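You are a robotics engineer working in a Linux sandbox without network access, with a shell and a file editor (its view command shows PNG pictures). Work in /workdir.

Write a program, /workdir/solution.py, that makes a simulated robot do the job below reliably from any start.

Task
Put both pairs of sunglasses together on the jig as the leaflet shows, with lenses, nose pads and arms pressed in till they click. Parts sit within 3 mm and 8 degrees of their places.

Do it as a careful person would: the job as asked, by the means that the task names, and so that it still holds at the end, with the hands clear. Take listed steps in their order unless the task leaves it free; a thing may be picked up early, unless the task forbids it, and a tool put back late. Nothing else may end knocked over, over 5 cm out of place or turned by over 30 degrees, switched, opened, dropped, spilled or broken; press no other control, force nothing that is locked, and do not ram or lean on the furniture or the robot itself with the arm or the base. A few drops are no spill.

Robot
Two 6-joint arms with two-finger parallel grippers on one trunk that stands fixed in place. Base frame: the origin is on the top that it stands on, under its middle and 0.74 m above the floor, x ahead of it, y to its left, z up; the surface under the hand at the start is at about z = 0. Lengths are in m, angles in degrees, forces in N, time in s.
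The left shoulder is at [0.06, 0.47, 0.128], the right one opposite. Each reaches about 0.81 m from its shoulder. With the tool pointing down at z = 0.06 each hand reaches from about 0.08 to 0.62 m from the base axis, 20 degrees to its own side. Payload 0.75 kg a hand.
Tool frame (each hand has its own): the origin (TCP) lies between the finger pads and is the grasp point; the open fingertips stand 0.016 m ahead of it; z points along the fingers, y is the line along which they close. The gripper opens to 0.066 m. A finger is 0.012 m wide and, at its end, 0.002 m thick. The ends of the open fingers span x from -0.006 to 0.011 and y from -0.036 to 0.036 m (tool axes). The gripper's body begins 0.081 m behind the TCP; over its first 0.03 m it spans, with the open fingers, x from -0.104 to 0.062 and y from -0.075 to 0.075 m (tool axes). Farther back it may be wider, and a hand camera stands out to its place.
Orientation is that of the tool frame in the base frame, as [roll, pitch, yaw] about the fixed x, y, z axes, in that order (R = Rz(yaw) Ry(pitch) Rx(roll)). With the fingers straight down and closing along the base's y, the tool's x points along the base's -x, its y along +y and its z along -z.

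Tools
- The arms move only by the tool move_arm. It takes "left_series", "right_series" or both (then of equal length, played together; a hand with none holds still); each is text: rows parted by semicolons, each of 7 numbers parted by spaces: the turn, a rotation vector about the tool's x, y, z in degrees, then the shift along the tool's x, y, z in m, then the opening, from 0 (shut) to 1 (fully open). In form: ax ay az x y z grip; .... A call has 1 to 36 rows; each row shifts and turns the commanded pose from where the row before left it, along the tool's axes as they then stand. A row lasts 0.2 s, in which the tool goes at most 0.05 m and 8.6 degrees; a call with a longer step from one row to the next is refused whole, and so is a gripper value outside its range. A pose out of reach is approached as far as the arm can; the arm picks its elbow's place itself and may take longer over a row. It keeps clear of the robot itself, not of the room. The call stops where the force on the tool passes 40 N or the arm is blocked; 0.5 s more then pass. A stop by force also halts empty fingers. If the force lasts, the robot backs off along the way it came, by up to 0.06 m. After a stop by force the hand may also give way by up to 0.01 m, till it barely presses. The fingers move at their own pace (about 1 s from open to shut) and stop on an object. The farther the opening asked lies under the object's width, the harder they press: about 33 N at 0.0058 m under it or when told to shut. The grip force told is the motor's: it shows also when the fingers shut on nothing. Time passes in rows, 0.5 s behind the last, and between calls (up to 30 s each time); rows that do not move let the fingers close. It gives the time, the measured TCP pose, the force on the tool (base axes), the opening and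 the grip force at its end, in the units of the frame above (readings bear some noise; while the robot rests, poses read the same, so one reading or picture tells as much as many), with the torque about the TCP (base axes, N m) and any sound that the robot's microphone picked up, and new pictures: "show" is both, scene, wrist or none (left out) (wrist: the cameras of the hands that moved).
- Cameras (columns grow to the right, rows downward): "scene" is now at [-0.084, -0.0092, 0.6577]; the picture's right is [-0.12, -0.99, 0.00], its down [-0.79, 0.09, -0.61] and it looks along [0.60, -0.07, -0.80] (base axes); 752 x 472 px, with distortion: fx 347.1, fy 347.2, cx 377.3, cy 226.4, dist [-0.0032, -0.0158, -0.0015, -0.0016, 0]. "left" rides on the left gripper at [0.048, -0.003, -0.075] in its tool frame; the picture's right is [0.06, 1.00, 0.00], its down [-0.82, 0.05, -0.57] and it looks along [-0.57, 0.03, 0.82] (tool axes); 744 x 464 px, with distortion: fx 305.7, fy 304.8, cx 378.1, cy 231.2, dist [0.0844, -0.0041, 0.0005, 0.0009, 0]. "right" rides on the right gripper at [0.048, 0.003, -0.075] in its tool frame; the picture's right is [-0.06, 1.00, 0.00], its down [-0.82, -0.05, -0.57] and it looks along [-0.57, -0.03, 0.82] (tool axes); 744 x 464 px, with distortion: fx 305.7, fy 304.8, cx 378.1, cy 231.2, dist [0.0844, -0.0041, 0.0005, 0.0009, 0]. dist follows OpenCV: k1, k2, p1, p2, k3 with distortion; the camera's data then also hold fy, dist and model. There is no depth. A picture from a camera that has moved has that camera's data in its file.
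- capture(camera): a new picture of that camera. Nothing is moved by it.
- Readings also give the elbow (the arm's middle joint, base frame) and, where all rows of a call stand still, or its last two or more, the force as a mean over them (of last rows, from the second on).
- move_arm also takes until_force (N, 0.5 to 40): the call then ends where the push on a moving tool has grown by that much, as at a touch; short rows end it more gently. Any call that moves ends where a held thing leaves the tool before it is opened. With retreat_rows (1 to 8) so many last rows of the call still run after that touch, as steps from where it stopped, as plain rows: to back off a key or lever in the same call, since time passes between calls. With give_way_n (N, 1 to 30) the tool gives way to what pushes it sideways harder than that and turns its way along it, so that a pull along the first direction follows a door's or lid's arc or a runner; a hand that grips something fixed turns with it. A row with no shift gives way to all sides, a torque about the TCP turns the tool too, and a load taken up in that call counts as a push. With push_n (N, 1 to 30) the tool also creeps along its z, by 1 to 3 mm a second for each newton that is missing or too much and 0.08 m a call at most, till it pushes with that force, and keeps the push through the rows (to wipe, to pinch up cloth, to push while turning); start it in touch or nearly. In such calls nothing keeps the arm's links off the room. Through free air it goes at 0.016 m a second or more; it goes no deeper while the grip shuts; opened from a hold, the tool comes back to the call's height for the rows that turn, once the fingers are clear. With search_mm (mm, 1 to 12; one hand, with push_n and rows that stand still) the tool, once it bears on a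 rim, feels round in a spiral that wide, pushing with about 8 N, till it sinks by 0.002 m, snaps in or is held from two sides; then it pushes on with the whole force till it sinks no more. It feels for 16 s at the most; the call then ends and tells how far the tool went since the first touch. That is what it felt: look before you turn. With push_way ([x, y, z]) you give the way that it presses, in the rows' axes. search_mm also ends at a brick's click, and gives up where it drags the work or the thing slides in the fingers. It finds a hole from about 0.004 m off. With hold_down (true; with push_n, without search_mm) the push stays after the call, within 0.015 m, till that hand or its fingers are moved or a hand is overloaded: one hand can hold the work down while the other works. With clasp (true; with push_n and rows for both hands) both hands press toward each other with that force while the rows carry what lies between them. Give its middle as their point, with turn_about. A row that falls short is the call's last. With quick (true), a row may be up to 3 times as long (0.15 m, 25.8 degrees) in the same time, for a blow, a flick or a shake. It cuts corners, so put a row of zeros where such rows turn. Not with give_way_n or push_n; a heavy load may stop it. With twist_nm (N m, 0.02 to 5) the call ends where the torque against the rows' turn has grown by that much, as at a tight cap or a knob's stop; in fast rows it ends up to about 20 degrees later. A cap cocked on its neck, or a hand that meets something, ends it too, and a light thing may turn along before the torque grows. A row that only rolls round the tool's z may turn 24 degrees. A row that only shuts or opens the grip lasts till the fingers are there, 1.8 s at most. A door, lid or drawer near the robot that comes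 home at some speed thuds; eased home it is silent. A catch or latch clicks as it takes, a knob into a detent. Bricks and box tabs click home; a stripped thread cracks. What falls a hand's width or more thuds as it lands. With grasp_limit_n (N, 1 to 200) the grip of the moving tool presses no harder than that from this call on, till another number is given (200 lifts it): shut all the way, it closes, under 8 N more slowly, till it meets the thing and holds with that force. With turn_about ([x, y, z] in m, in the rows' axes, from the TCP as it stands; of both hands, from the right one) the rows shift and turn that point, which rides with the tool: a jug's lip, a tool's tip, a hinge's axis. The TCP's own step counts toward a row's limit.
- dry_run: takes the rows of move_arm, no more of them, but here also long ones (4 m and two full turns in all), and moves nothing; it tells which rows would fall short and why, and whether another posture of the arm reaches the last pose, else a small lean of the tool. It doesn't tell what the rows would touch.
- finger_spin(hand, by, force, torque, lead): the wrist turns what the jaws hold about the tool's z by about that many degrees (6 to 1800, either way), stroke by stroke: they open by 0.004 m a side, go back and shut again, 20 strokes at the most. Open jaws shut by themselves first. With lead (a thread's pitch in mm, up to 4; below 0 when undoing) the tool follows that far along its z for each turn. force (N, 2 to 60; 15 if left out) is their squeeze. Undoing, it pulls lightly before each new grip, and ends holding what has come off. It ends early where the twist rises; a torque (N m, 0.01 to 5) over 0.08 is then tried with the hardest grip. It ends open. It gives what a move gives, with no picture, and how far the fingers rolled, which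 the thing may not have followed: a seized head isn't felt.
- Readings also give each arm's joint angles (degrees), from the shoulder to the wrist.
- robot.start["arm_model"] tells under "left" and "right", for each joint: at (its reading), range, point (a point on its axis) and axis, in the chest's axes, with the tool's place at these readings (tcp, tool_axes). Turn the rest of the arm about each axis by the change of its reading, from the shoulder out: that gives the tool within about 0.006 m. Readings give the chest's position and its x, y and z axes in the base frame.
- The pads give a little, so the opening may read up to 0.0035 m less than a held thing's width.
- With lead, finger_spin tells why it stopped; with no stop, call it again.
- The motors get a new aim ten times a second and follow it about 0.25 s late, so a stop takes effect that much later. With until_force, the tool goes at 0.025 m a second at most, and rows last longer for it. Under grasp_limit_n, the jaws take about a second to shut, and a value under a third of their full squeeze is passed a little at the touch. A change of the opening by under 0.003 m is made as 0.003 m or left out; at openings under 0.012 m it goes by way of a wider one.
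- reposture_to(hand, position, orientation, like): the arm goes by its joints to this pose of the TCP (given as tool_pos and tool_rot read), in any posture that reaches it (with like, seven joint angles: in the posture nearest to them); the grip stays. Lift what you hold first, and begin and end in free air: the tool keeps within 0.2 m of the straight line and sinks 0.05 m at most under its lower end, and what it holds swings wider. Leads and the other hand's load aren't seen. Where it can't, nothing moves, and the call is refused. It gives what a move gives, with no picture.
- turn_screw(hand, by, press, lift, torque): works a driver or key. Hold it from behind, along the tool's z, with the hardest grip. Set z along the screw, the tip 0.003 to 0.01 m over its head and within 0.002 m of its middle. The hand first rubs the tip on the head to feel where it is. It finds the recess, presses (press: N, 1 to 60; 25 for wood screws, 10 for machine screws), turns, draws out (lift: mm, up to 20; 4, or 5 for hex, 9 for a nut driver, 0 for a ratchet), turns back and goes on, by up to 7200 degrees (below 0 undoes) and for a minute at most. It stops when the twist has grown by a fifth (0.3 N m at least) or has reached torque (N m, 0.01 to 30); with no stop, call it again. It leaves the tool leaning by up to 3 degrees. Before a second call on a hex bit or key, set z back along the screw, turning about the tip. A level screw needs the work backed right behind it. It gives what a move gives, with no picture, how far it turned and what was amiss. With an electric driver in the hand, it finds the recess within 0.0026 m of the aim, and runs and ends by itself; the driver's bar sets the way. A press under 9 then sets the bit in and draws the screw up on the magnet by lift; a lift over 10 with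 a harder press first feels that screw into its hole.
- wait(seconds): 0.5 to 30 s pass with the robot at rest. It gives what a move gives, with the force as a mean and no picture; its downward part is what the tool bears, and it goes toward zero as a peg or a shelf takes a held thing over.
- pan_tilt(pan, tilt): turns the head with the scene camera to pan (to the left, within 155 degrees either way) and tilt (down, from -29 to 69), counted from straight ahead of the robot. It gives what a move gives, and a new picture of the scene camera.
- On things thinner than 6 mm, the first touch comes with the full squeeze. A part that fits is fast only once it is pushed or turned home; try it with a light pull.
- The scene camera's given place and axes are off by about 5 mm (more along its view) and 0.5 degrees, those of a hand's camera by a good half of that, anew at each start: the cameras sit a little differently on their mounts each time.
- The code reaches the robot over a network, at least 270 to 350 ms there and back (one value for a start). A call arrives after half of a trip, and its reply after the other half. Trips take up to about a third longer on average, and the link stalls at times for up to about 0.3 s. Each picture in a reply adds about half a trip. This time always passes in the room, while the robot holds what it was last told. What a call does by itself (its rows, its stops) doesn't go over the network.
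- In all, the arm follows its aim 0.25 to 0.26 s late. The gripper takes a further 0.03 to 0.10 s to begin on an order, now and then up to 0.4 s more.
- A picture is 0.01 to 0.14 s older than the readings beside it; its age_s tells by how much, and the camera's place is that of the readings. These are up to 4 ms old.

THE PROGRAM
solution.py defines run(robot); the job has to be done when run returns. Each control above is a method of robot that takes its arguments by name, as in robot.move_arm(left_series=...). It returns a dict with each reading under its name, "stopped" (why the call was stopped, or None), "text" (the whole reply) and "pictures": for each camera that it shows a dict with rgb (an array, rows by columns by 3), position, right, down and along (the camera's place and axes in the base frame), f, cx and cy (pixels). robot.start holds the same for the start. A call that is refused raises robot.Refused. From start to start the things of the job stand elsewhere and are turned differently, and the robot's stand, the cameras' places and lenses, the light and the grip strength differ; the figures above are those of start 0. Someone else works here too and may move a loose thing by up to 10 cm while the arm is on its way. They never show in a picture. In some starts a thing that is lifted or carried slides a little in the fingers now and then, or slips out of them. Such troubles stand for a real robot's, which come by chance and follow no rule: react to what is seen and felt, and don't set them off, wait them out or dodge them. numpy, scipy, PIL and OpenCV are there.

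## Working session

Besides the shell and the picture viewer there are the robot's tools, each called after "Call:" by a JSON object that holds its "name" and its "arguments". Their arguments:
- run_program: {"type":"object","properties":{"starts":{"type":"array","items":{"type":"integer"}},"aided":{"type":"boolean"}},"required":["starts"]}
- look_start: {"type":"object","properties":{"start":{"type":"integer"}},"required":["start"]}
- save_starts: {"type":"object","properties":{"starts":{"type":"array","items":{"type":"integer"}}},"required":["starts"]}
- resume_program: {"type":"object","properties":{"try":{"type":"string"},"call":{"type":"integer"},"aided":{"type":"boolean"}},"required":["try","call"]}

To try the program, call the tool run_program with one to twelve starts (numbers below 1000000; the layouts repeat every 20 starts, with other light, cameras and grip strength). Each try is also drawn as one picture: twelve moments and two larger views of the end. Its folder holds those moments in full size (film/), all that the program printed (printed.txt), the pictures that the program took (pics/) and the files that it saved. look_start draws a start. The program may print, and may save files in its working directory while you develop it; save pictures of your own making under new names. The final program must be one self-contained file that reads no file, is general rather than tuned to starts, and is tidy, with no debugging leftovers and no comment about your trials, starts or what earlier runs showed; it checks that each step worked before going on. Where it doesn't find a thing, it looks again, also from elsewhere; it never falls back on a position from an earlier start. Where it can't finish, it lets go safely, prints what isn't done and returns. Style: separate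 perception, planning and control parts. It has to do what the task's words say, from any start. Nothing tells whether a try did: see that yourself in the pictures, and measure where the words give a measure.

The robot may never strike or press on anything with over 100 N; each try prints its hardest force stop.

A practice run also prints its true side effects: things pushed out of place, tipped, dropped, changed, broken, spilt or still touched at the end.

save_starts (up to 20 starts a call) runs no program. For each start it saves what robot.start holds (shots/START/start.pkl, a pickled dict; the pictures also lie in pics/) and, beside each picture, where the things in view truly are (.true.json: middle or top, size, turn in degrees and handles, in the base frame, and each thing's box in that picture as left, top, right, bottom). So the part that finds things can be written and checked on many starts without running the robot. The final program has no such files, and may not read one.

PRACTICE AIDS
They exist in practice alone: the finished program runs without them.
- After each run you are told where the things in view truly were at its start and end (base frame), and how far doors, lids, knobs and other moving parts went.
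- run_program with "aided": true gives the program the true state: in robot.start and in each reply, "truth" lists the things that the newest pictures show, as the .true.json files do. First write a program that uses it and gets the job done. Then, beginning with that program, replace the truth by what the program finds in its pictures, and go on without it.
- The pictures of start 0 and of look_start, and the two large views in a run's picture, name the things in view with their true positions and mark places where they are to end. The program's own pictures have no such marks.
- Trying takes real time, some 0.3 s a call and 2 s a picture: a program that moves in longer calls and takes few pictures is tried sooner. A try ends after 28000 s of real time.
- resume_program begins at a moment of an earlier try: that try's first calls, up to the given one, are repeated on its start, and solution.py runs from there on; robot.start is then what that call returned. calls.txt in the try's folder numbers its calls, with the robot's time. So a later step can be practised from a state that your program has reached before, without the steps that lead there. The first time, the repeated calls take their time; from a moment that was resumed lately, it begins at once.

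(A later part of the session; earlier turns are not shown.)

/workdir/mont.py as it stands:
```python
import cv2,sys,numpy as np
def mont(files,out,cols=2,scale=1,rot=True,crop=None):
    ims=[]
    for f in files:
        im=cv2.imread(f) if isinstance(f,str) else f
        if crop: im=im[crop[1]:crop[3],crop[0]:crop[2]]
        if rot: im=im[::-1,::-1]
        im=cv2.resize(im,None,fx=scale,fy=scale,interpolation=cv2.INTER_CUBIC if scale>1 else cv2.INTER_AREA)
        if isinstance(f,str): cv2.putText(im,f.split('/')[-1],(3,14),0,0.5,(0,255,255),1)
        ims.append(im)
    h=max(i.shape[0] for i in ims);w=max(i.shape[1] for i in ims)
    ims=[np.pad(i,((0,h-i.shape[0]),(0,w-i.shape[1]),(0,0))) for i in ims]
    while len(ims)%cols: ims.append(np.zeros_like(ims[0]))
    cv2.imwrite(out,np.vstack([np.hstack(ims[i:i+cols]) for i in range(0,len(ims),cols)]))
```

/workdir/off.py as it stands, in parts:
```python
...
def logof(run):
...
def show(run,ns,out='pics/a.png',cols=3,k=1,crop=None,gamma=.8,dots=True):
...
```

```bash
cd /workdir && python -c "
exec(open('off.py').read())
show('048_start128',[51,52,57,59,62,63,64,66,69],'pics/a.png',cols=3,k=1,crop=(100,60,650,464),dots=False)
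L=logof('048_start128')
for e in L:
    if 51<=e['n']<=69 and e['name']=='jig': print(e['n'],[(t['name'][:5],t.get('pos',t.get('middle_m')),t.get('tilt')) for t in e['truth'] if 'tortoiseshell sunglasses front' in t['name'] or 'jig' in t['name']])
print(L[-1]['truth'][0])
"
```

```text
51 [('torto', None, 0), ('sungl', None, 0)]
52 [('torto', None, 0), ('sungl', None, 0)]
53 [('torto', None, 0), ('sungl', None, 0)]
54 [('torto', None, 0), ('sungl', None, 0)]
55 [('torto', None, 0), ('sungl', None, 0)]
56 [('torto', None, 2), ('sungl', None, 0)]
57 [('torto', None, 2), ('sungl', None, 0)]
58 [('torto', None, 2), ('sungl', None, 0)]
59 [('torto', None, 3), ('sungl', None, 0)]
60 [('torto', None, 2), ('sungl', None, 0)]
61 [('torto', None, 0), ('sungl', None, 0)]
62 [('torto', None, 0), ('sungl', None, 0)]
63 [('torto', None, 11), ('sungl', None, 0)]
63 [('torto', None, 11), ('sungl', None, 0)]
64 [('torto', None, 8), ('sungl', None, 0)]
64 [('torto', None, 8), ('sungl', None, 0)]
66 [('torto', None, 8), ('sungl', None, 0)]
66 [('torto', None, 8), ('sungl', None, 0)]
67 [('torto', None, 8), ('sungl', None, 0)]
67 [('torto', None, 8), ('sungl', None, 0)]
69 [('torto', None, 8), ('sungl', None, 0)]
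69 [('torto', None, 8), ('sungl', None, 0)]
{'name': 'tortoiseshell sunglasses front', 'centre': [0.371, -0.014, 0.033], 'size': [0.141, 0.055, 0.011], 'yaw': -88.0, 'tilt': 22, 'foot_top_z': [0.018, 0.049]}
```

View /workdir/pics/a.png

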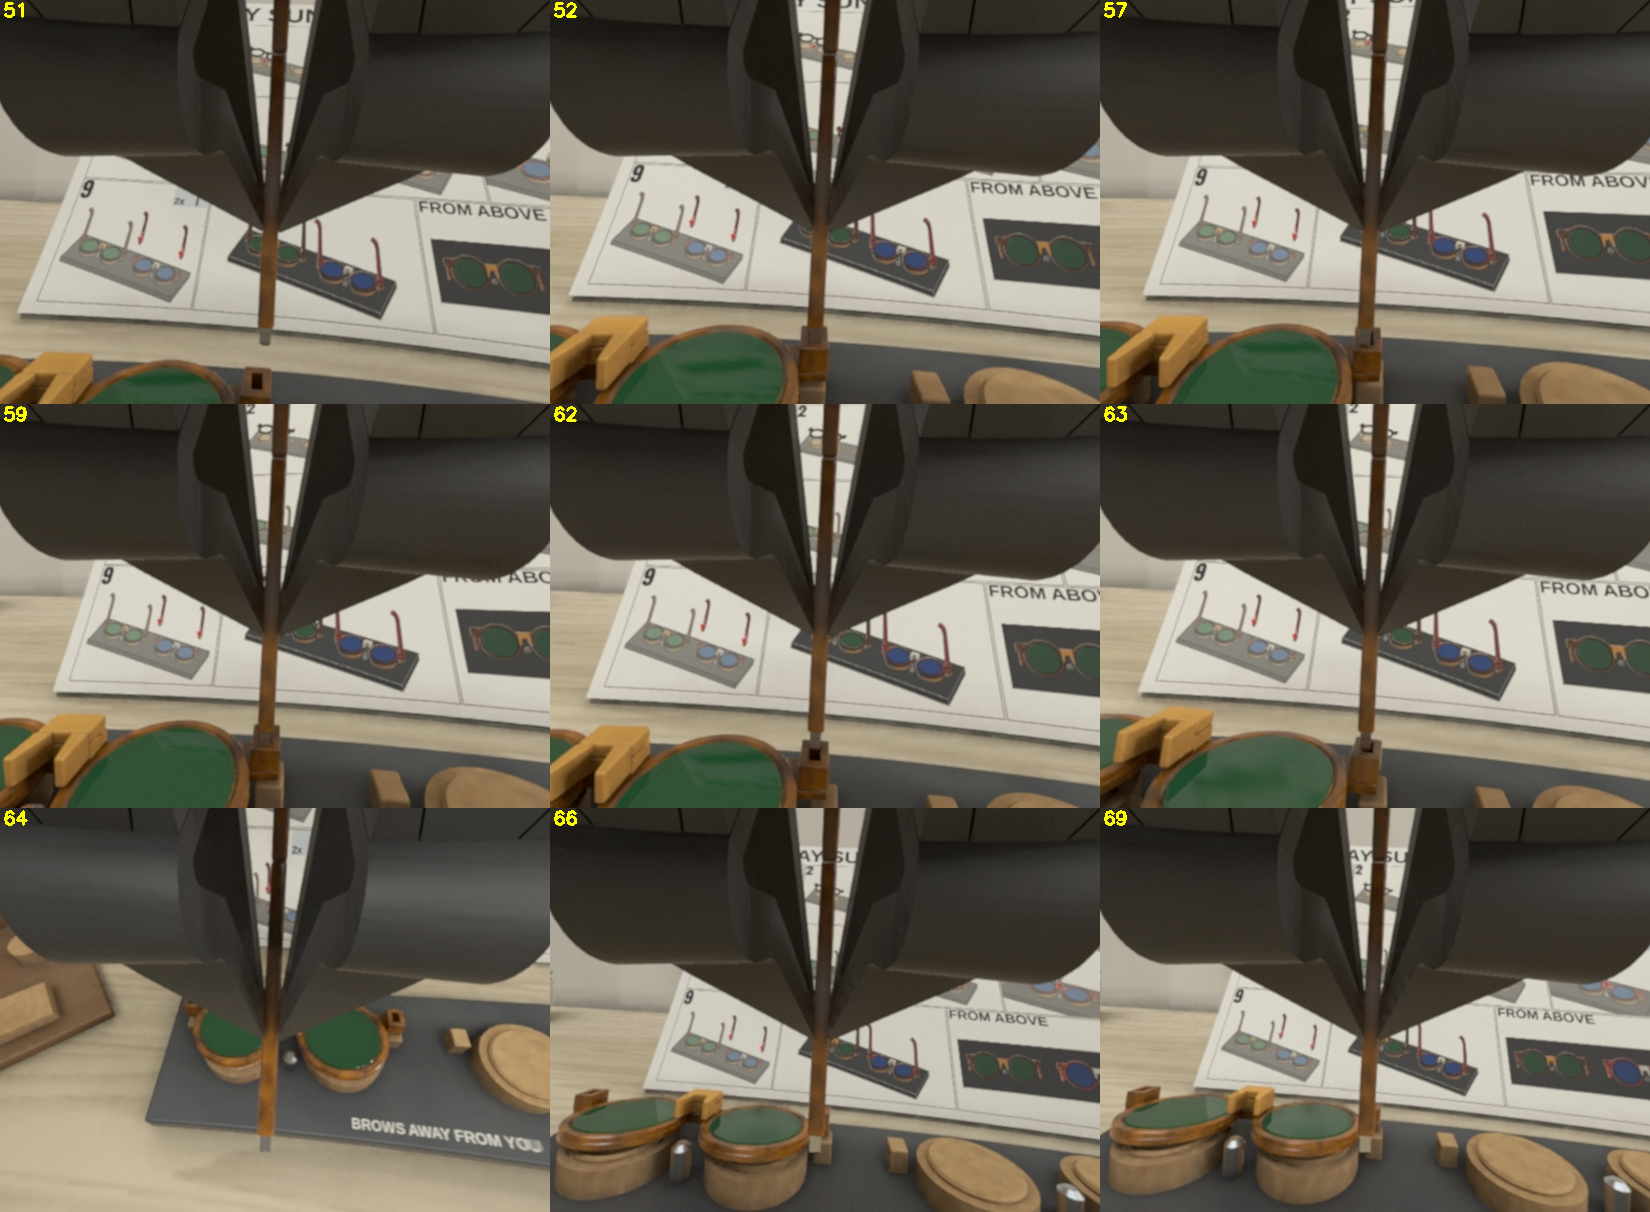

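```bash
cd /workdir && cp -r src src_v8 && cat mock.py && grep -n "STICTION\|FRICTION\|SHOWN" src/*.py
```

```text
"""Smoke test: a perfect arm, perception that returns its guess, and random faults (argument 2)."""
import sys,os,pickle,random,numpy as np
k=int(sys.argv[1]);FAULT=float(sys.argv[2]) if len(sys.argv)>2 else 0;random.seed(int(sys.argv[3]) if len(sys.argv)>3 else 0)
os.makedirs('/tmp/mock',exist_ok=True);os.chdir('/tmp/mock');os.system('rm -f *')
G={};exec(open('/workdir/solution.py').read(),G);globals().update({n:G[n] for n in 'pose step six inv gap moved Linkage JOINTS SAG Rotation Fit'.split()})
st=pickle.load(open(f'/workdir/shots/{k}/start.pkl','rb'))
class R:
    class Refused(Exception): pass
    start=st
    def __init__(s):
        s.L={d:Linkage(st,d) for d in('left','right')};s.j={d:s.L[d].at.copy() for d in s.L};s.aim={d:s.L[d].tool for d in s.L};s.w={d:66. for d in s.L};s.e={d:np.zeros(6) for d in s.L};s.t=0;s.n=0;s.heard=''
    def go(s,d):
        j=s.j[d]+SAG
        for _ in range(20):
            T,J=s.L[d].follow(j);c=np.linalg.solve(J,gap(T,s.aim[d]));j=j+c/max(abs(c).max()/10,1)
            if abs(c).max()<.01:break
        e=j-SAG-s.j[d];Fr=G['FRICTION'];c=np.clip(e,-Fr,Fr);s.j[d]=s.j[d]+e-c+c*np.array([0,.025,.08,0,0,0])*.3;s.e[d]=c
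    def reply(s,stopped=None):
        r=dict(st,stopped=stopped,text=s.heard or 'time_s',time_s=round(s.t,1));s.n+=1;s.heard=''
        for d in s.L:
            T=s.L[d].follow(s.j[d])[0];r[d+'_tool_pos']=T[:3,3]/1000;r[d+'_tool_rot']=Rotation.from_matrix(T[:3,:3]).as_euler('xyz',degrees=True);r[d+'_width']=s.w[d]/1000;r[d+'_joint angles']=np.insert(s.j[d],2,0);r[d+'_contact_force']=np.linalg.solve(np.degrees(s.L[d].follow(s.j[d],G['WRIST'])[1][:3,:3].T),-1400*s.e[d][:3])
        return r
    def move_arm(s,show=None,**kw):
        for d in s.L:
            if d+'_series' in kw:
                rows=[list(map(float,x.split())) for x in kw[d+'_series'].split(';')];assert len(rows)<=36
                for x in rows:
                    assert np.linalg.norm(x[:3])<8.6 and np.linalg.norm(x[3:6])<.05 and 0<=x[6]<=1,x
                    s.aim[d]=s.aim[d]@step(np.r_[1000*np.array(x[3:6]),x[:3]]);s.w[d]=66*x[6];s.t+=.2;s.go(d)
        s.t+=.9
        return s.reply('mock stop' if random.random()<FAULT/10 else None)
    def dry_run(s,**kw): return dict(text='every row is in reach')
    def capture(s,camera): return s.reply()
    def pan_tilt(s,**kw): return s.reply()
    def wait(s,seconds): return s.reply()
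    def reposture_to(s,hand,position,orientation,like):
        s.aim[hand]=pose(Rotation.from_euler('xyz',orientation,degrees=True).as_matrix(),1000*np.array(position));s.go(hand);return s.reply()
r=R();real={n:G[n] for n in('refine','locate')}
fit=lambda g:Fit(g,.2,20) if random.random()<FAULT else Fit(g,.95,200)
G['refine']=lambda p,sh,g,*a,**k:real['refine'](p,sh,g,*a,**k) if p.size[0]==752 else fit(g)
G['locate']=lambda p,sh,g,*a,**k:Fit(g,.2,20) if a==(14,) and random.random()>FAULT else fit(g@G['shift'](*(np.random.randn(2)*3*(random.random()<3*FAULT)))) if len(sh.points)<170 else fit(g)
G['in_fingers']=lambda p,sh,tool,held,sp:[fit(tool@held)]*2
G['camera_mount']=lambda p,t,o:(step([48,0,-75,-26.5,-28.7,90.5]),1.)
G['note']=lambda *a:None;G['trace']=lambda *a:None
P0=G['Picture'];cache={}
def Pic(d):
    import copy
    if id(d) not in cache: cache[id(d)]=P0(d)
    p=copy.copy(cache[id(d)]);p.blinds=[];return p
G['Picture']=Pic
sh0=P0.shows;P0.shows=lambda s,c,p:sh0(s,c,p) if s.size[0]==752 else random.random()>FAULT
sc0=G['scan'];G['scan']=lambda p,sh,m,*a,**k:sc0(p,sh,m,*a,**k) if p.size[0]==752 else [G['shift'](*m)]
G['Fitter'].holds=lambda s:random.random()>FAULT/3
b0=G['Hand'].bear
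def bear(s,point,force,hold=3):
    if np.linalg.norm(force)>10 and random.random()>5*FAULT: r.heard='heard: snap'
    return b0(s,point,force*(random.random()<FAULT/3),hold)
G['Hand'].bear=bear
G['run'](r);print('calls',r.n,'time',round(r.t))
src/d_control.py:10:STICTION = np.array([0.18, 0.65, 0.55])                     # how far a joint's aim may lead before it slips
src/d_control.py:11:FRICTION = np.array([0.14, 0.5, 0.5, 0.13, 0.3, 0.13])      # how far a moving joint trails its aim
src/d_control.py:15:SHOWN = 1.4                                                 # N m that the force reading shows for a degree of lead
src/d_control.py:97:        return -np.degrees(self.jacobian(WRIST)[:3, :3].T @ self.force) / 1000 / SHOWN
src/d_control.py:154:        self.rest[3:] = np.clip(self.rest[3:], wrist - FRICTION[3:], wrist + FRICTION[3:])
src/d_control.py:166:        lead = jacobian @ (self.resting() + ways * FRICTION)
src/d_control.py:236:        lead = np.where(slips, np.abs(need) + STICTION * [0.7, 0.75, 0.6], 0)
src/d_control.py:237:        creep, most = np.abs(need[1:]) / CREEP, 0.65 * STICTION[1:]
src/d_control.py:242:            lead[0] = max(lead[0], min(abs(self.lead_now()[0]), 2 * STICTION[0]) + abs(need[0]))
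src/d_control.py:249:            self.lead([0, STICTION[1] + 0.2, 0])
src/f_job.py:397:            hand.lead(need + np.sign(need) * STICTION * [1, 0, 1] + [0, STICTION[1] + 0.2, 0])
```

```bash
cd /workdir && cat src/c_perception.py; sed -n 140,290p src/b_shapes.py
```

```text
# ======================================================================================================
# Perception: poses of known shapes from single pictures
# ======================================================================================================

class Picture:
    """A picture with its lens, the camera's pose and what is known to stand in its way."""

    def __init__(self, data):
        self.rgb = np.asarray(data["rgb"])
        self.smooth = cv2.GaussianBlur(self.rgb.astype(np.float32), (0, 0), 0.7)
        self.focal = np.array([data["f"], data.get("fy", data["f"])], float)
        self.centre = np.array([data["cx"], data["cy"]], float)
        self.dist = np.array(data.get("dist", np.zeros(5)), float)
        axes = Rotation.from_matrix(np.array([data["right"], data["down"], data["along"]], float).T)
        self.pose = pose(axes.as_matrix(), 1000 * np.array(data["position"], float))
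        self.size = np.array(self.rgb.shape[1::-1])
        self.blinds = []
        self.directions = edge_directions(self.smooth)

    def pixels(self, points):
        """Where points of the camera's frame show."""
        depth = np.maximum(points[..., 2], 1.0)
        x, y = np.clip(points[..., 0] / depth, -2, 2), np.clip(points[..., 1] / depth, -2, 2)
        k1, k2, p1, p2, k3 = self.dist
        r = x * x + y * y
        scale = 1 + r * (k1 + r * (k2 + r * k3))
        return self.centre + self.focal * np.stack([x * scale + 2 * p1 * x * y + p2 * (r + 2 * x * x),
                                                    y * scale + p1 * (r + 2 * y * y) + 2 * p2 * x * y], -1)

    def blind(self, corners):
        """Leaves out what lies in line with a convex body, given by its corners in the camera's frame."""
        self.blinds.append(ConvexHull(corners[:, :2] / np.maximum(corners[:, 2:], 5.0)).equations)

    def clear(self, points, margin=4.0):
        """Which points of the camera's frame show in the picture, away from its border and its blinds."""
        pixels = self.pixels(points)
        clear = (points[..., 2] > 15) & ((pixels > margin + 2) & (pixels < self.size - margin - 3)).all(-1)
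        flat = points[..., :2] / np.maximum(points[..., 2:], 1.0)
        for sides in self.blinds:
            clear &= (flat @ sides[:, :2].T + sides[:, 2]).max(-1) > margin / self.focal[0]
        return clear

    def colours(self, pixels):
        pixels = pixels.astype(np.float32)
        return cv2.remap(self.smooth, pixels[..., 0], pixels[..., 1], cv2.INTER_CUBIC, None, cv2.BORDER_REPLICATE)

    def shows(self, colour, points):
        """Whether these points of the base frame have this colour, on the whole."""
        points = apply(inv(self.pose), points)
        pixels = self.pixels(points[self.clear(points, 0)])
        if not len(pixels):
            return False
        mean = np.median(self.colours(pixels[None]), axis=1, keepdims=True)
        hue, saturation, _ = cv2.cvtColor(mean, cv2.COLOR_RGB2HSV)[0, 0]
        wanted, within, least, most = COLOURS[colour]
        return abs((hue - wanted + 180) % 360 - 180) <= within and least <= saturation <= most

    def from_above(self, xs, ys, z):
        """The picture laid on a level grid, and which of its cells it shows."""
        points = apply(inv(self.pose), np.stack([*np.meshgrid(xs, ys), np.full((len(ys), len(xs)), z)], -1))
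        return self.colours(self.pixels(points)), self.clear(points)


def edge_directions(colours, blur=1.3):
    """The edges' directions as complex numbers of twice their angle, near 1 in size on a clear edge."""
    soft = cv2.GaussianBlur(colours, (0, 0), blur)
    slope = (cv2.Sobel(soft, -1, 1, 0) + 1j * cv2.Sobel(soft, -1, 0, 1)) / 8
    slope = np.take_along_axis(slope, np.abs(slope).argmax(2)[..., None], 2)[..., 0]
    return slope * slope / (np.abs(slope) ** 2 + 4)


def edge_pixels(picture, points, along, in_camera):
    """Where edge points show, and the edges' normals there."""
    pixels = picture.pixels(apply(in_camera, points))
    run = unit(picture.pixels(apply(in_camera, points + 0.1 * along)) - pixels)
    return pixels, np.stack([run[..., 1], -run[..., 0]], -1)


def visible(picture, shape, in_camera):
    eye = inv(in_camera)[:3, 3]
    seen = shape.seen_from(eye) & picture.clear(apply(in_camera, shape.points))
    return shape.contour(eye)[seen], shape.along[seen]


def nearest_edges(picture, pixels, normals, reach):
    """How far along its normal the likeliest edge lies from each pixel, and how much that counts (0 to 1)."""
    steps = np.arange(-reach - 1, reach + 1.01, 0.25)
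    line = pixels[:, None] + steps[None, :, None] * normals[:, None]
    aside = normals[:, None, ::-1] * [-1, 1]
    profile = sum(picture.colours(line + k * aside) for k in (-1, 0, 1)) / 3
    slope, steps = np.linalg.norm(profile[:, 4:] - profile[:, :-4], axis=2), steps[2:-2]
    peak = (slope[:, 1:-1] >= slope[:, :-2]) & (slope[:, 1:-1] > slope[:, 2:])
    merit = slope[:, 1:-1] * peak * np.exp(-0.5 * (steps[1:-1] / (0.8 * reach)) ** 2)
    best, rows = merit.argmax(1) + 1, np.arange(len(pixels))
    before, top, after = slope[rows, best - 1], slope[rows, best], slope[rows, best + 1]
    offset = steps[best] + 0.125 * (before - after) / np.minimum(before - 2 * top + after, -1e-6)
    weight = np.where((merit.max(1) > 0) & (top > 3), np.minimum(top / 15, 1), 0)
    return np.where(weight > 0, offset, 0), weight


class Fit:
    """A shape's pose in the base frame, with the share and the number of its edge points that were found."""

    def __init__(self, where, share=0.0, count=0):
        self.pose, self.share, self.count = step(six(where)), share, count      # made rigid, or rounding errors grow


def refine(picture, shape, guess, spread, reaches=(6, 4, 3, 2, 2)):
    """Lays the shape's edges on the picture's. The guess is good to spread: six numbers in its own axes."""
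    start = in_camera = inv(picture.pose) @ guess
    trust = (0.5 / np.array(spread, float)) ** 2
    for reach in reaches:
        points, along = visible(picture, shape, in_camera)
        if len(points) < 8:
            return Fit(guess)
        pixels, normals = edge_pixels(picture, points, along, in_camera)
        offset, weight = nearest_edges(picture, pixels, normals, reach)
        found = pixels + offset[:, None] * normals
        for _ in range(4):
            seen = apply(in_camera, points)
            miss = ((picture.pixels(seen) - found) * normals).sum(1)
            pull = np.c_[normals, -(normals * seen[:, :2]).sum(1) / seen[:, 2]] * picture.focal[0] / seen[:, 2:]
            pull = pull @ in_camera[:3, :3]
            slope = np.c_[pull, np.radians(np.cross(points, pull))]
            counts = weight ** 2 / (1 + (miss / (reach / 5)) ** 2)
            change = np.linalg.solve(slope.T @ (slope * counts[:, None]) + np.diag(trust),
                                     slope.T @ (counts * miss) + trust * six(inv(start) @ in_camera))
            in_camera = in_camera @ step(-change)
    hits = (np.abs(miss) < 0.9) & (weight > 0)
    return Fit(picture.pose @ in_camera, np.average(hits, weights=np.maximum(seen[:, 2], 100) ** -2), int(hits.sum()))


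def search(picture, shape, guess, changes, sweep, keep=4):
    """The few best poses among changes of the guess, each also swept across the picture by so many pixels."""
    in_camera = inv(picture.pose) @ guess
    points, along = visible(picture, shape, in_camera)
    if len(points) < 8:
        return [guess]
    points, along = points[::1 + len(points) // 300], along[::1 + len(points) // 300]
    slopes = np.pad(picture.directions, sweep + 1)
    offsets = np.arange(-sweep, sweep + 1, 2)
    results = []
    for change in changes:
        pixels, normals = edge_pixels(picture, points, along, in_camera @ change)
        columns, rows = (np.clip(np.round(pixels), 0, picture.size - 1).astype(int) + sweep + 1).T
        wanted = (normals[:, 0] - 1j * normals[:, 1]) ** 2
        score = (slopes[rows + offsets[:, None, None], columns + offsets[None, :, None]] @ wanted).real
        row, column = np.unravel_index(score.argmax(), score.shape)
        middle = apply(in_camera @ change, points).mean(0)
        across = np.array([offsets[column], offsets[row]]) * middle[2] / picture.focal
        results.append((score.max(), picture.pose @ shift(*across) @ in_camera @ change))
    return [where for _, where in sorted(results, key=lambda result: -result[0])[:keep]]


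def best_of(fits):
    return max(fits, key=lambda fit: fit.count * fit.share)


def locate(picture, shape, guess, doubt, lean=3.0):
    """The pose of a thing that lies within about doubt mm of the guess, and leans as it does within so many degrees."""
    eye = inv(guess) @ picture.pose
    rolls, depths = np.linspace(-1, 1, 5) * min(doubt / 3, 5), np.linspace(-1, 1, 7) * min(doubt, 12)
    changes = [eye @ shift(z=depth) @ turn(z=roll) @ inv(eye) for depth in depths for roll in rolls]
    spread = [doubt] * 3 + [min(doubt / 4, lean)] * 2 + [min(doubt / 4, 3)]
    fits = [refine(picture, shape, start, spread, (8, 6, 4, 3, 2, 2))
            for start in search(picture, shape, guess, changes, 2 * int(1.5 * doubt + 2), 6)]
    fits.append(refine(picture, shape, guess, spread))
    fits = [Fit(guess)] + [fit for fit in fits if distance(fit.pose, guess) < 2 * doubt + 8]
    return max(fits, key=lambda fit: fit.count * fit.share * (1 - 0.02 * distance(fit.pose, guess) / doubt))


def in_fingers(picture, shape, tool, held, spread):
    """A held part's fit near where it was gripped, and the best one if it has slid down or swung since."""
    pinch = apply(inv(held), PINCH)
    shape, gripped = Shape().add(shape, -pinch), tool @ held @ shift(*pinch)
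    axis, down = held[1, :3], -gripped[2, :3]
    changes = [shift(*way * down) @ turn(*swing * axis) for way in range(-2, 11) for swing in range(-24, 25, 2)]
    loose = np.add(spread, np.r_[0.3 + np.abs(down), np.abs(axis)])
    fits = (refine(picture, shape, gripped, spread),
            best_of([refine(picture, shape, start, loose) for start in search(picture, shape, gripped, changes, 2)]))
    return [Fit(fit.pose @ shift(*-pinch), fit.share, fit.count) for fit in fits]


def scan(picture, shape, middle, reach, yaws, keep=6, cell=2.0):
    """The likeliest poses of a thing that lies level, with its origin within reach (x, y) of the middle."""
    tops = (shape.side_b[:, 2] > 0.99) & (shape.rounding[:, 0] >= 0) & shape.seen_from(1e4 * UP)
    points, normals = shape.points[tops], shape.side_a[tops]
    half = int(np.hypot(*points[:, :2].T).max() / cell) + 2
    xs, ys = (middle[k] + cell * np.arange(-(n := int(reach[k] / cell) + half), n + 1) for k in (0, 1))
    scores = np.zeros((len(yaws), len(ys), len(xs)), np.float32)
    for level in np.unique(np.round(points[:, 2] / 5)):
        chosen = np.round(points[:, 2] / 5) == level
        colours, shown = picture.from_above(xs, ys, middle[2] + points[chosen, 2].mean())
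        directions = edge_directions(colours) * shown
        for score, yaw in zip(scores, yaws):
            columns, rows = np.round(apply(turn(z=yaw), points[chosen])[:, :2].T / cell).astype(int) + half
            wanted = np.zeros((2 * half + 1,) * 2, np.complex64)
            wanted[rows, columns] = (apply(turn(z=yaw), normals[chosen]) @ [1, 1j, 0]) ** 2
            score += sum(cv2.filter2D(np.float32(part(directions)), -1, np.float32(part(wanted)))
                         for part in (np.real, np.imag))
    scores, poses = scores[:, half:-half, half:-half], []
    for _ in range(keep):
        k, row, column = np.unravel_index(scores.argmax(), scores.shape)
        poses.append(shift(xs[column + half], ys[row + half], middle[2]) @ turn(z=yaws[k]))
        scores[max(k - 2, 0):k + 3, max(row - 6, 0):row + 7, max(column - 6, 0):column + 7] = -np.inf
    return poses


def camera_mount(picture, tool, opening):
    """The hand camera's pose in the tool frame, from where the fingers show, and how well they fit."""
    shape = fingers_shape(opening)
    changes = [shift(*(depth * (inv(tool) @ picture.pose)[:3, 2])) for depth in range(-15, 16, 3)]
    fits = [refine(picture, shape, start, [9, 9, 9, 0.3, 0.3, 0.3])
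            for start in search(picture, shape, tool, changes, 36)]
    best = max(fits, key=lambda fit: fit.count)
    return inv(best.pose) @ picture.pose, best.share


    shape = Shape()
    shape.box(0, 0, 6.3, 4.82, TENON - SOCKET_TOP, TENON, 1.3, 0.27, stands=False)
    shape.outline(rectangle(0, 0, 3.56, 2.06), TENON + 0.01, outer=-1, spacing=1.1)
    return shape


def front_shape():
    """The origin lies between the rims' middles, at their underside."""
    shape = Shape()
    for side in (-1, 1):
        y = side * RIM_Y
        shape.circle(0, y, RIM_HEIGHT, RIM_RADIUS, rounding=0.25)
        shape.circle(0, y, 0, RIM_RADIUS, facing=-1, rounding=0.6)
        shape.circle(0, y, RIM_HEIGHT, 24.37, outer=-1)
        shape.circle(0, y, LEDGE + 0.1, 20.92, outer=-1)
        shape.ring(0, y, 24.37, RIM_RADIUS, 0, RIM_HEIGHT)
        shape.ring(0, y, 20.92, RIM_RADIUS, 0, LEDGE + 0.1)
        shape.add(socket_shape(), (SOCKET_X, side * SOCKET_Y, SOCKET_TOP - TENON))
        shape.block(SOCKET_X, side * 61, 6.25, 3, 0, RIM_HEIGHT)
    shape.outline([(15.7, -8), (15.7, 8)], BRIDGE_TOP, spacing=1.5, rounding=0.25)
    shape.outline([(6.6, 6), (6.6, -6)], BRIDGE_TOP, spacing=1.5, rounding=0.25)
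    shape.block(PEG_X, 0, 4.5, 12, 0, BRIDGE_TOP)
    return shape


def lens_shape():
    """The origin is the middle of the underside."""
    shape = Shape()
    shape.circle(0, 0, LENS_HEIGHT, LENS_RADIUS, rounding=1.08, count=80)
    shape.circle(0, 0, 0, LENS_RADIUS, facing=-1, rounding=1.08, count=80)
    shape.ring(0, 0, -1, LENS_RADIUS - 0.3, 0, LENS_HEIGHT)
    return shape


def pad_shape():
    """The origin is the middle of the body's underside; the legs point toward the robot."""
    shape, w, top, toward = Shape(), PAD_HALF_WIDTH, PAD_HEIGHT, [-1, 0, 0]
    shape.outline([(-15.9, -w), (4.7, -w), (4.7, w), (-15.9, w)], top, spacing=0.9, rounding=0.4)
    shape.line((-4.7, -2.8, 0), (-4.7, 2.8, 0), toward, -UP, 0.9, 0.4)
    shape.block(0, 0, 4.6, w - 0.1, 0.3, top - 0.4)
    for side in (-1, 1):
        shape.line((-4.7, side * 2.9, top), (-15.9, side * 5.7, top - 0.2), [-0.24, -0.97 * side, 0], UP, 0.9, 0.4)
        shape.line((-15.9, side * 5.7, 1.1), (-15.9, side * w, 1.1), toward, -UP, 0.7, 0.4)
        for y, out in ((5.7, -1), (w, 1)):
            shape.line((-15.9, side * y, 1.1), (-15.9, side * y, top), toward, [0, side * out, 0], 1.6, 0.4)
        shape.block(-10.2, side * 7.1, 5.6, 1.35, 1.5, top - 0.6)
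    return shape


def arm_shape():
    """The origin is the tip of the tenon; the hook leans toward the robot."""
    shape, flat = Shape(), np.array([1, 0, 1])
    near = np.array([(-4.6, 2.65, TENON), (-3.3, 2.35, 95), (-10.8, 2.33, 115), (-27.5, 2.33, 138.4)])
    far = np.array([(4.6, 2.65, TENON), (3.3, 2.35, 95), (-3.2, 2.33, 115), (-18.5, 2.33, 139)])
    for corners, facing in ((near, -1), (far, 1)):
        for low, high in zip(corners[:-1], corners[1:]):
            out = facing * unit(np.cross([0, 1, 0], (high - low) * flat))
            for side in (-1, 1):
                shape.line(low * [1, side, 1], high * [1, side, 1], out, [0, side, 0], 2.2, 0.2)
        shape.line(corners[0] * [1, -0.8, 1], corners[0] * [1, 0.8, 1], [facing, 0, 0], -UP, 0.25, 0.2)
        shape.line(corners[-1] * [1, -1, 1], corners[-1], out, UP, 0.5, 0.2)
    for notch in near[1:3]:
        shape.line(notch * [1, -0.7, 1], notch * [1, 0.7, 1], [-1, 0, 0], [-1, 0, 0], 0.2, HOLLOW)
    for side in (-1, 1):
        shape.line(near[-1] * [1, side, 1], far[-1] * [1, side, 1], UP, [0, side, 0], 1.3, 0.2)
        shape.line((-3.3, side * 1.8, 0.8), (-3.3, side * 1.8, 5.2), [-1, 0, 0], [0, side, 0], 0.7)
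    shape.line((-3.3, -1.4, 0.8), (-3.3, 1.4, 0.8), [-1, 0, 0], -UP, 0.25)
    shape.block(0, 0, 3.3, ARM_HALF_WIDTH, TENON + 0.5, 95)
    shape.block(0, 0, 3.2, 1.7, 1.0, TENON + 0.5)
    return shape


def board_shape():
    """The origin is on the table under the board's middle."""
    shape = Shape()
    shape.box(0, 0, 85, 85, 0, 9.7, 4.1, 2.1)
    shape.box(65.2, 0, 12, 59.9, 9.7, RACK_TOP, 3.3, 0.3)
    for side in (-1, 1):
        shape.block(-55, side * RIM_Y, 16, 18, 9.7, 20)
        shape.ring(8.1, side * 50, -1, 13, 9.7, 21.6)
    shape.block(13.1, 0, 5, 7, 9.7, 19.9)
    return shape


def jig_shape():
    """The origin is on the table under the jig's middle."""
    shape = Shape()
    shape.box(0, 0, 50, 170, 0, 18.2, 4.3, 2.5)
    for nest in (-NEST_Y, NEST_Y):
        for side in (-1, 1):
            y = nest + side * RIM_Y
            shape.circle(0, y, NEST_Z, 24.5)
            shape.circle(0, y, NEST_Z + 1.8, 19.9)
            shape.circle(0, y, 18.2, 24.5, rounding=HOLLOW)
            shape.ring(0, y, -1, 24.5, 18.2, NEST_Z)
            shape.ring(0, y, -1, 19.9, NEST_Z, NEST_Z + 1.8)
            shape.box(SOCKET_X, nest + side * SOCKET_Y, 5.75, 4.5, 18.2, NEST_Z - 0.1, rounding=0.2)
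        shape.ring(-10, nest, -1, 4.5, 18.2, 35)
    return shape


TIP_Z = 15.5          # the fingertips, ahead of the TCP
TIP_X = 4.0           # the middle of their ends
TIPS = np.array([TIP_X, 0, TIP_Z])
PINCH = TIPS - [0, 0, 3]
TIP_FAR, TIP_NEAR = np.array([-1.0, -0.2, 15.1]), np.array([8.95, 0.1, 15.95])
FAR_EDGE, NEAR_EDGE = np.array([-0.366, 0.102, -1.0]), np.array([0.196, 0.454, -1.0])


def tips_at(x, y, z, yaw=0.0, pitch=0.0):
    """The tool's pose with its fingertips at this place."""
    return shift(x, y, z) @ fingers_down(yaw, pitch) @ shift(*-TIPS)


def finger_outlines(opening):
    """Each finger's outline as its own camera sees it, in the tool frame, from the far root to the near one."""
    bend = TIP_NEAR + 36 * NEAR_EDGE
    line = np.array([TIP_FAR + 62 * FAR_EDGE, TIP_FAR, TIP_NEAR, bend, bend + [0, 90, 0]]) + [0, opening / 2, 0]
    return line, line * [1, -1, 1]


def fingers_shape(opening):
    shape = Shape()
    for root, far, near, bend, _ in finger_outlines(opening):
        for start, end, spacing in ((far, far + 0.6 * (root - far), 2.5), (far, near, 1), (near, bend, 2.5)):
            shape.line(start, end, [0.6, 0, -0.8], [-0.6, 0, 0.8], spacing)
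    return shape


def finger_bodies(opening):
    """Convex bodies that together cover the fingers in their camera's picture."""
    return [body for root, far, near, bend, beyond in finger_outlines(opening)
            for body in (np.array([root, far, near, bend]), np.array([root, bend, beyond, root + beyond - bend]))]


def hand_boxes(opening):
    """Boxes that cover the hand, as rows of lowest and highest x, y and z in the tool frame."""
    boxes = [(-25, 25, -75, 75, -125, -81), (-104, -55, -25, 25, -140, -96), (-60, -25, -20, 20, -140, -110),
             (25, 62, -13, 13, -88, -60), (-30, 30, -30, 30, -220, -110)]
    for up in range(6, 97, 6):
        far, near = TIP_FAR + up * FAR_EDGE, TIP_NEAR + up * NEAR_EDGE
        for side in (-1, 1):
            ys = sorted(side * (opening / 2 + np.array([0, min(near[1] + 2, 21)])))
            boxes.append((max(far[0], -24), min(near[0], 24), *ys, TIP_Z - up, TIP_Z - up + 6))
    return np.array(boxes, float)
```

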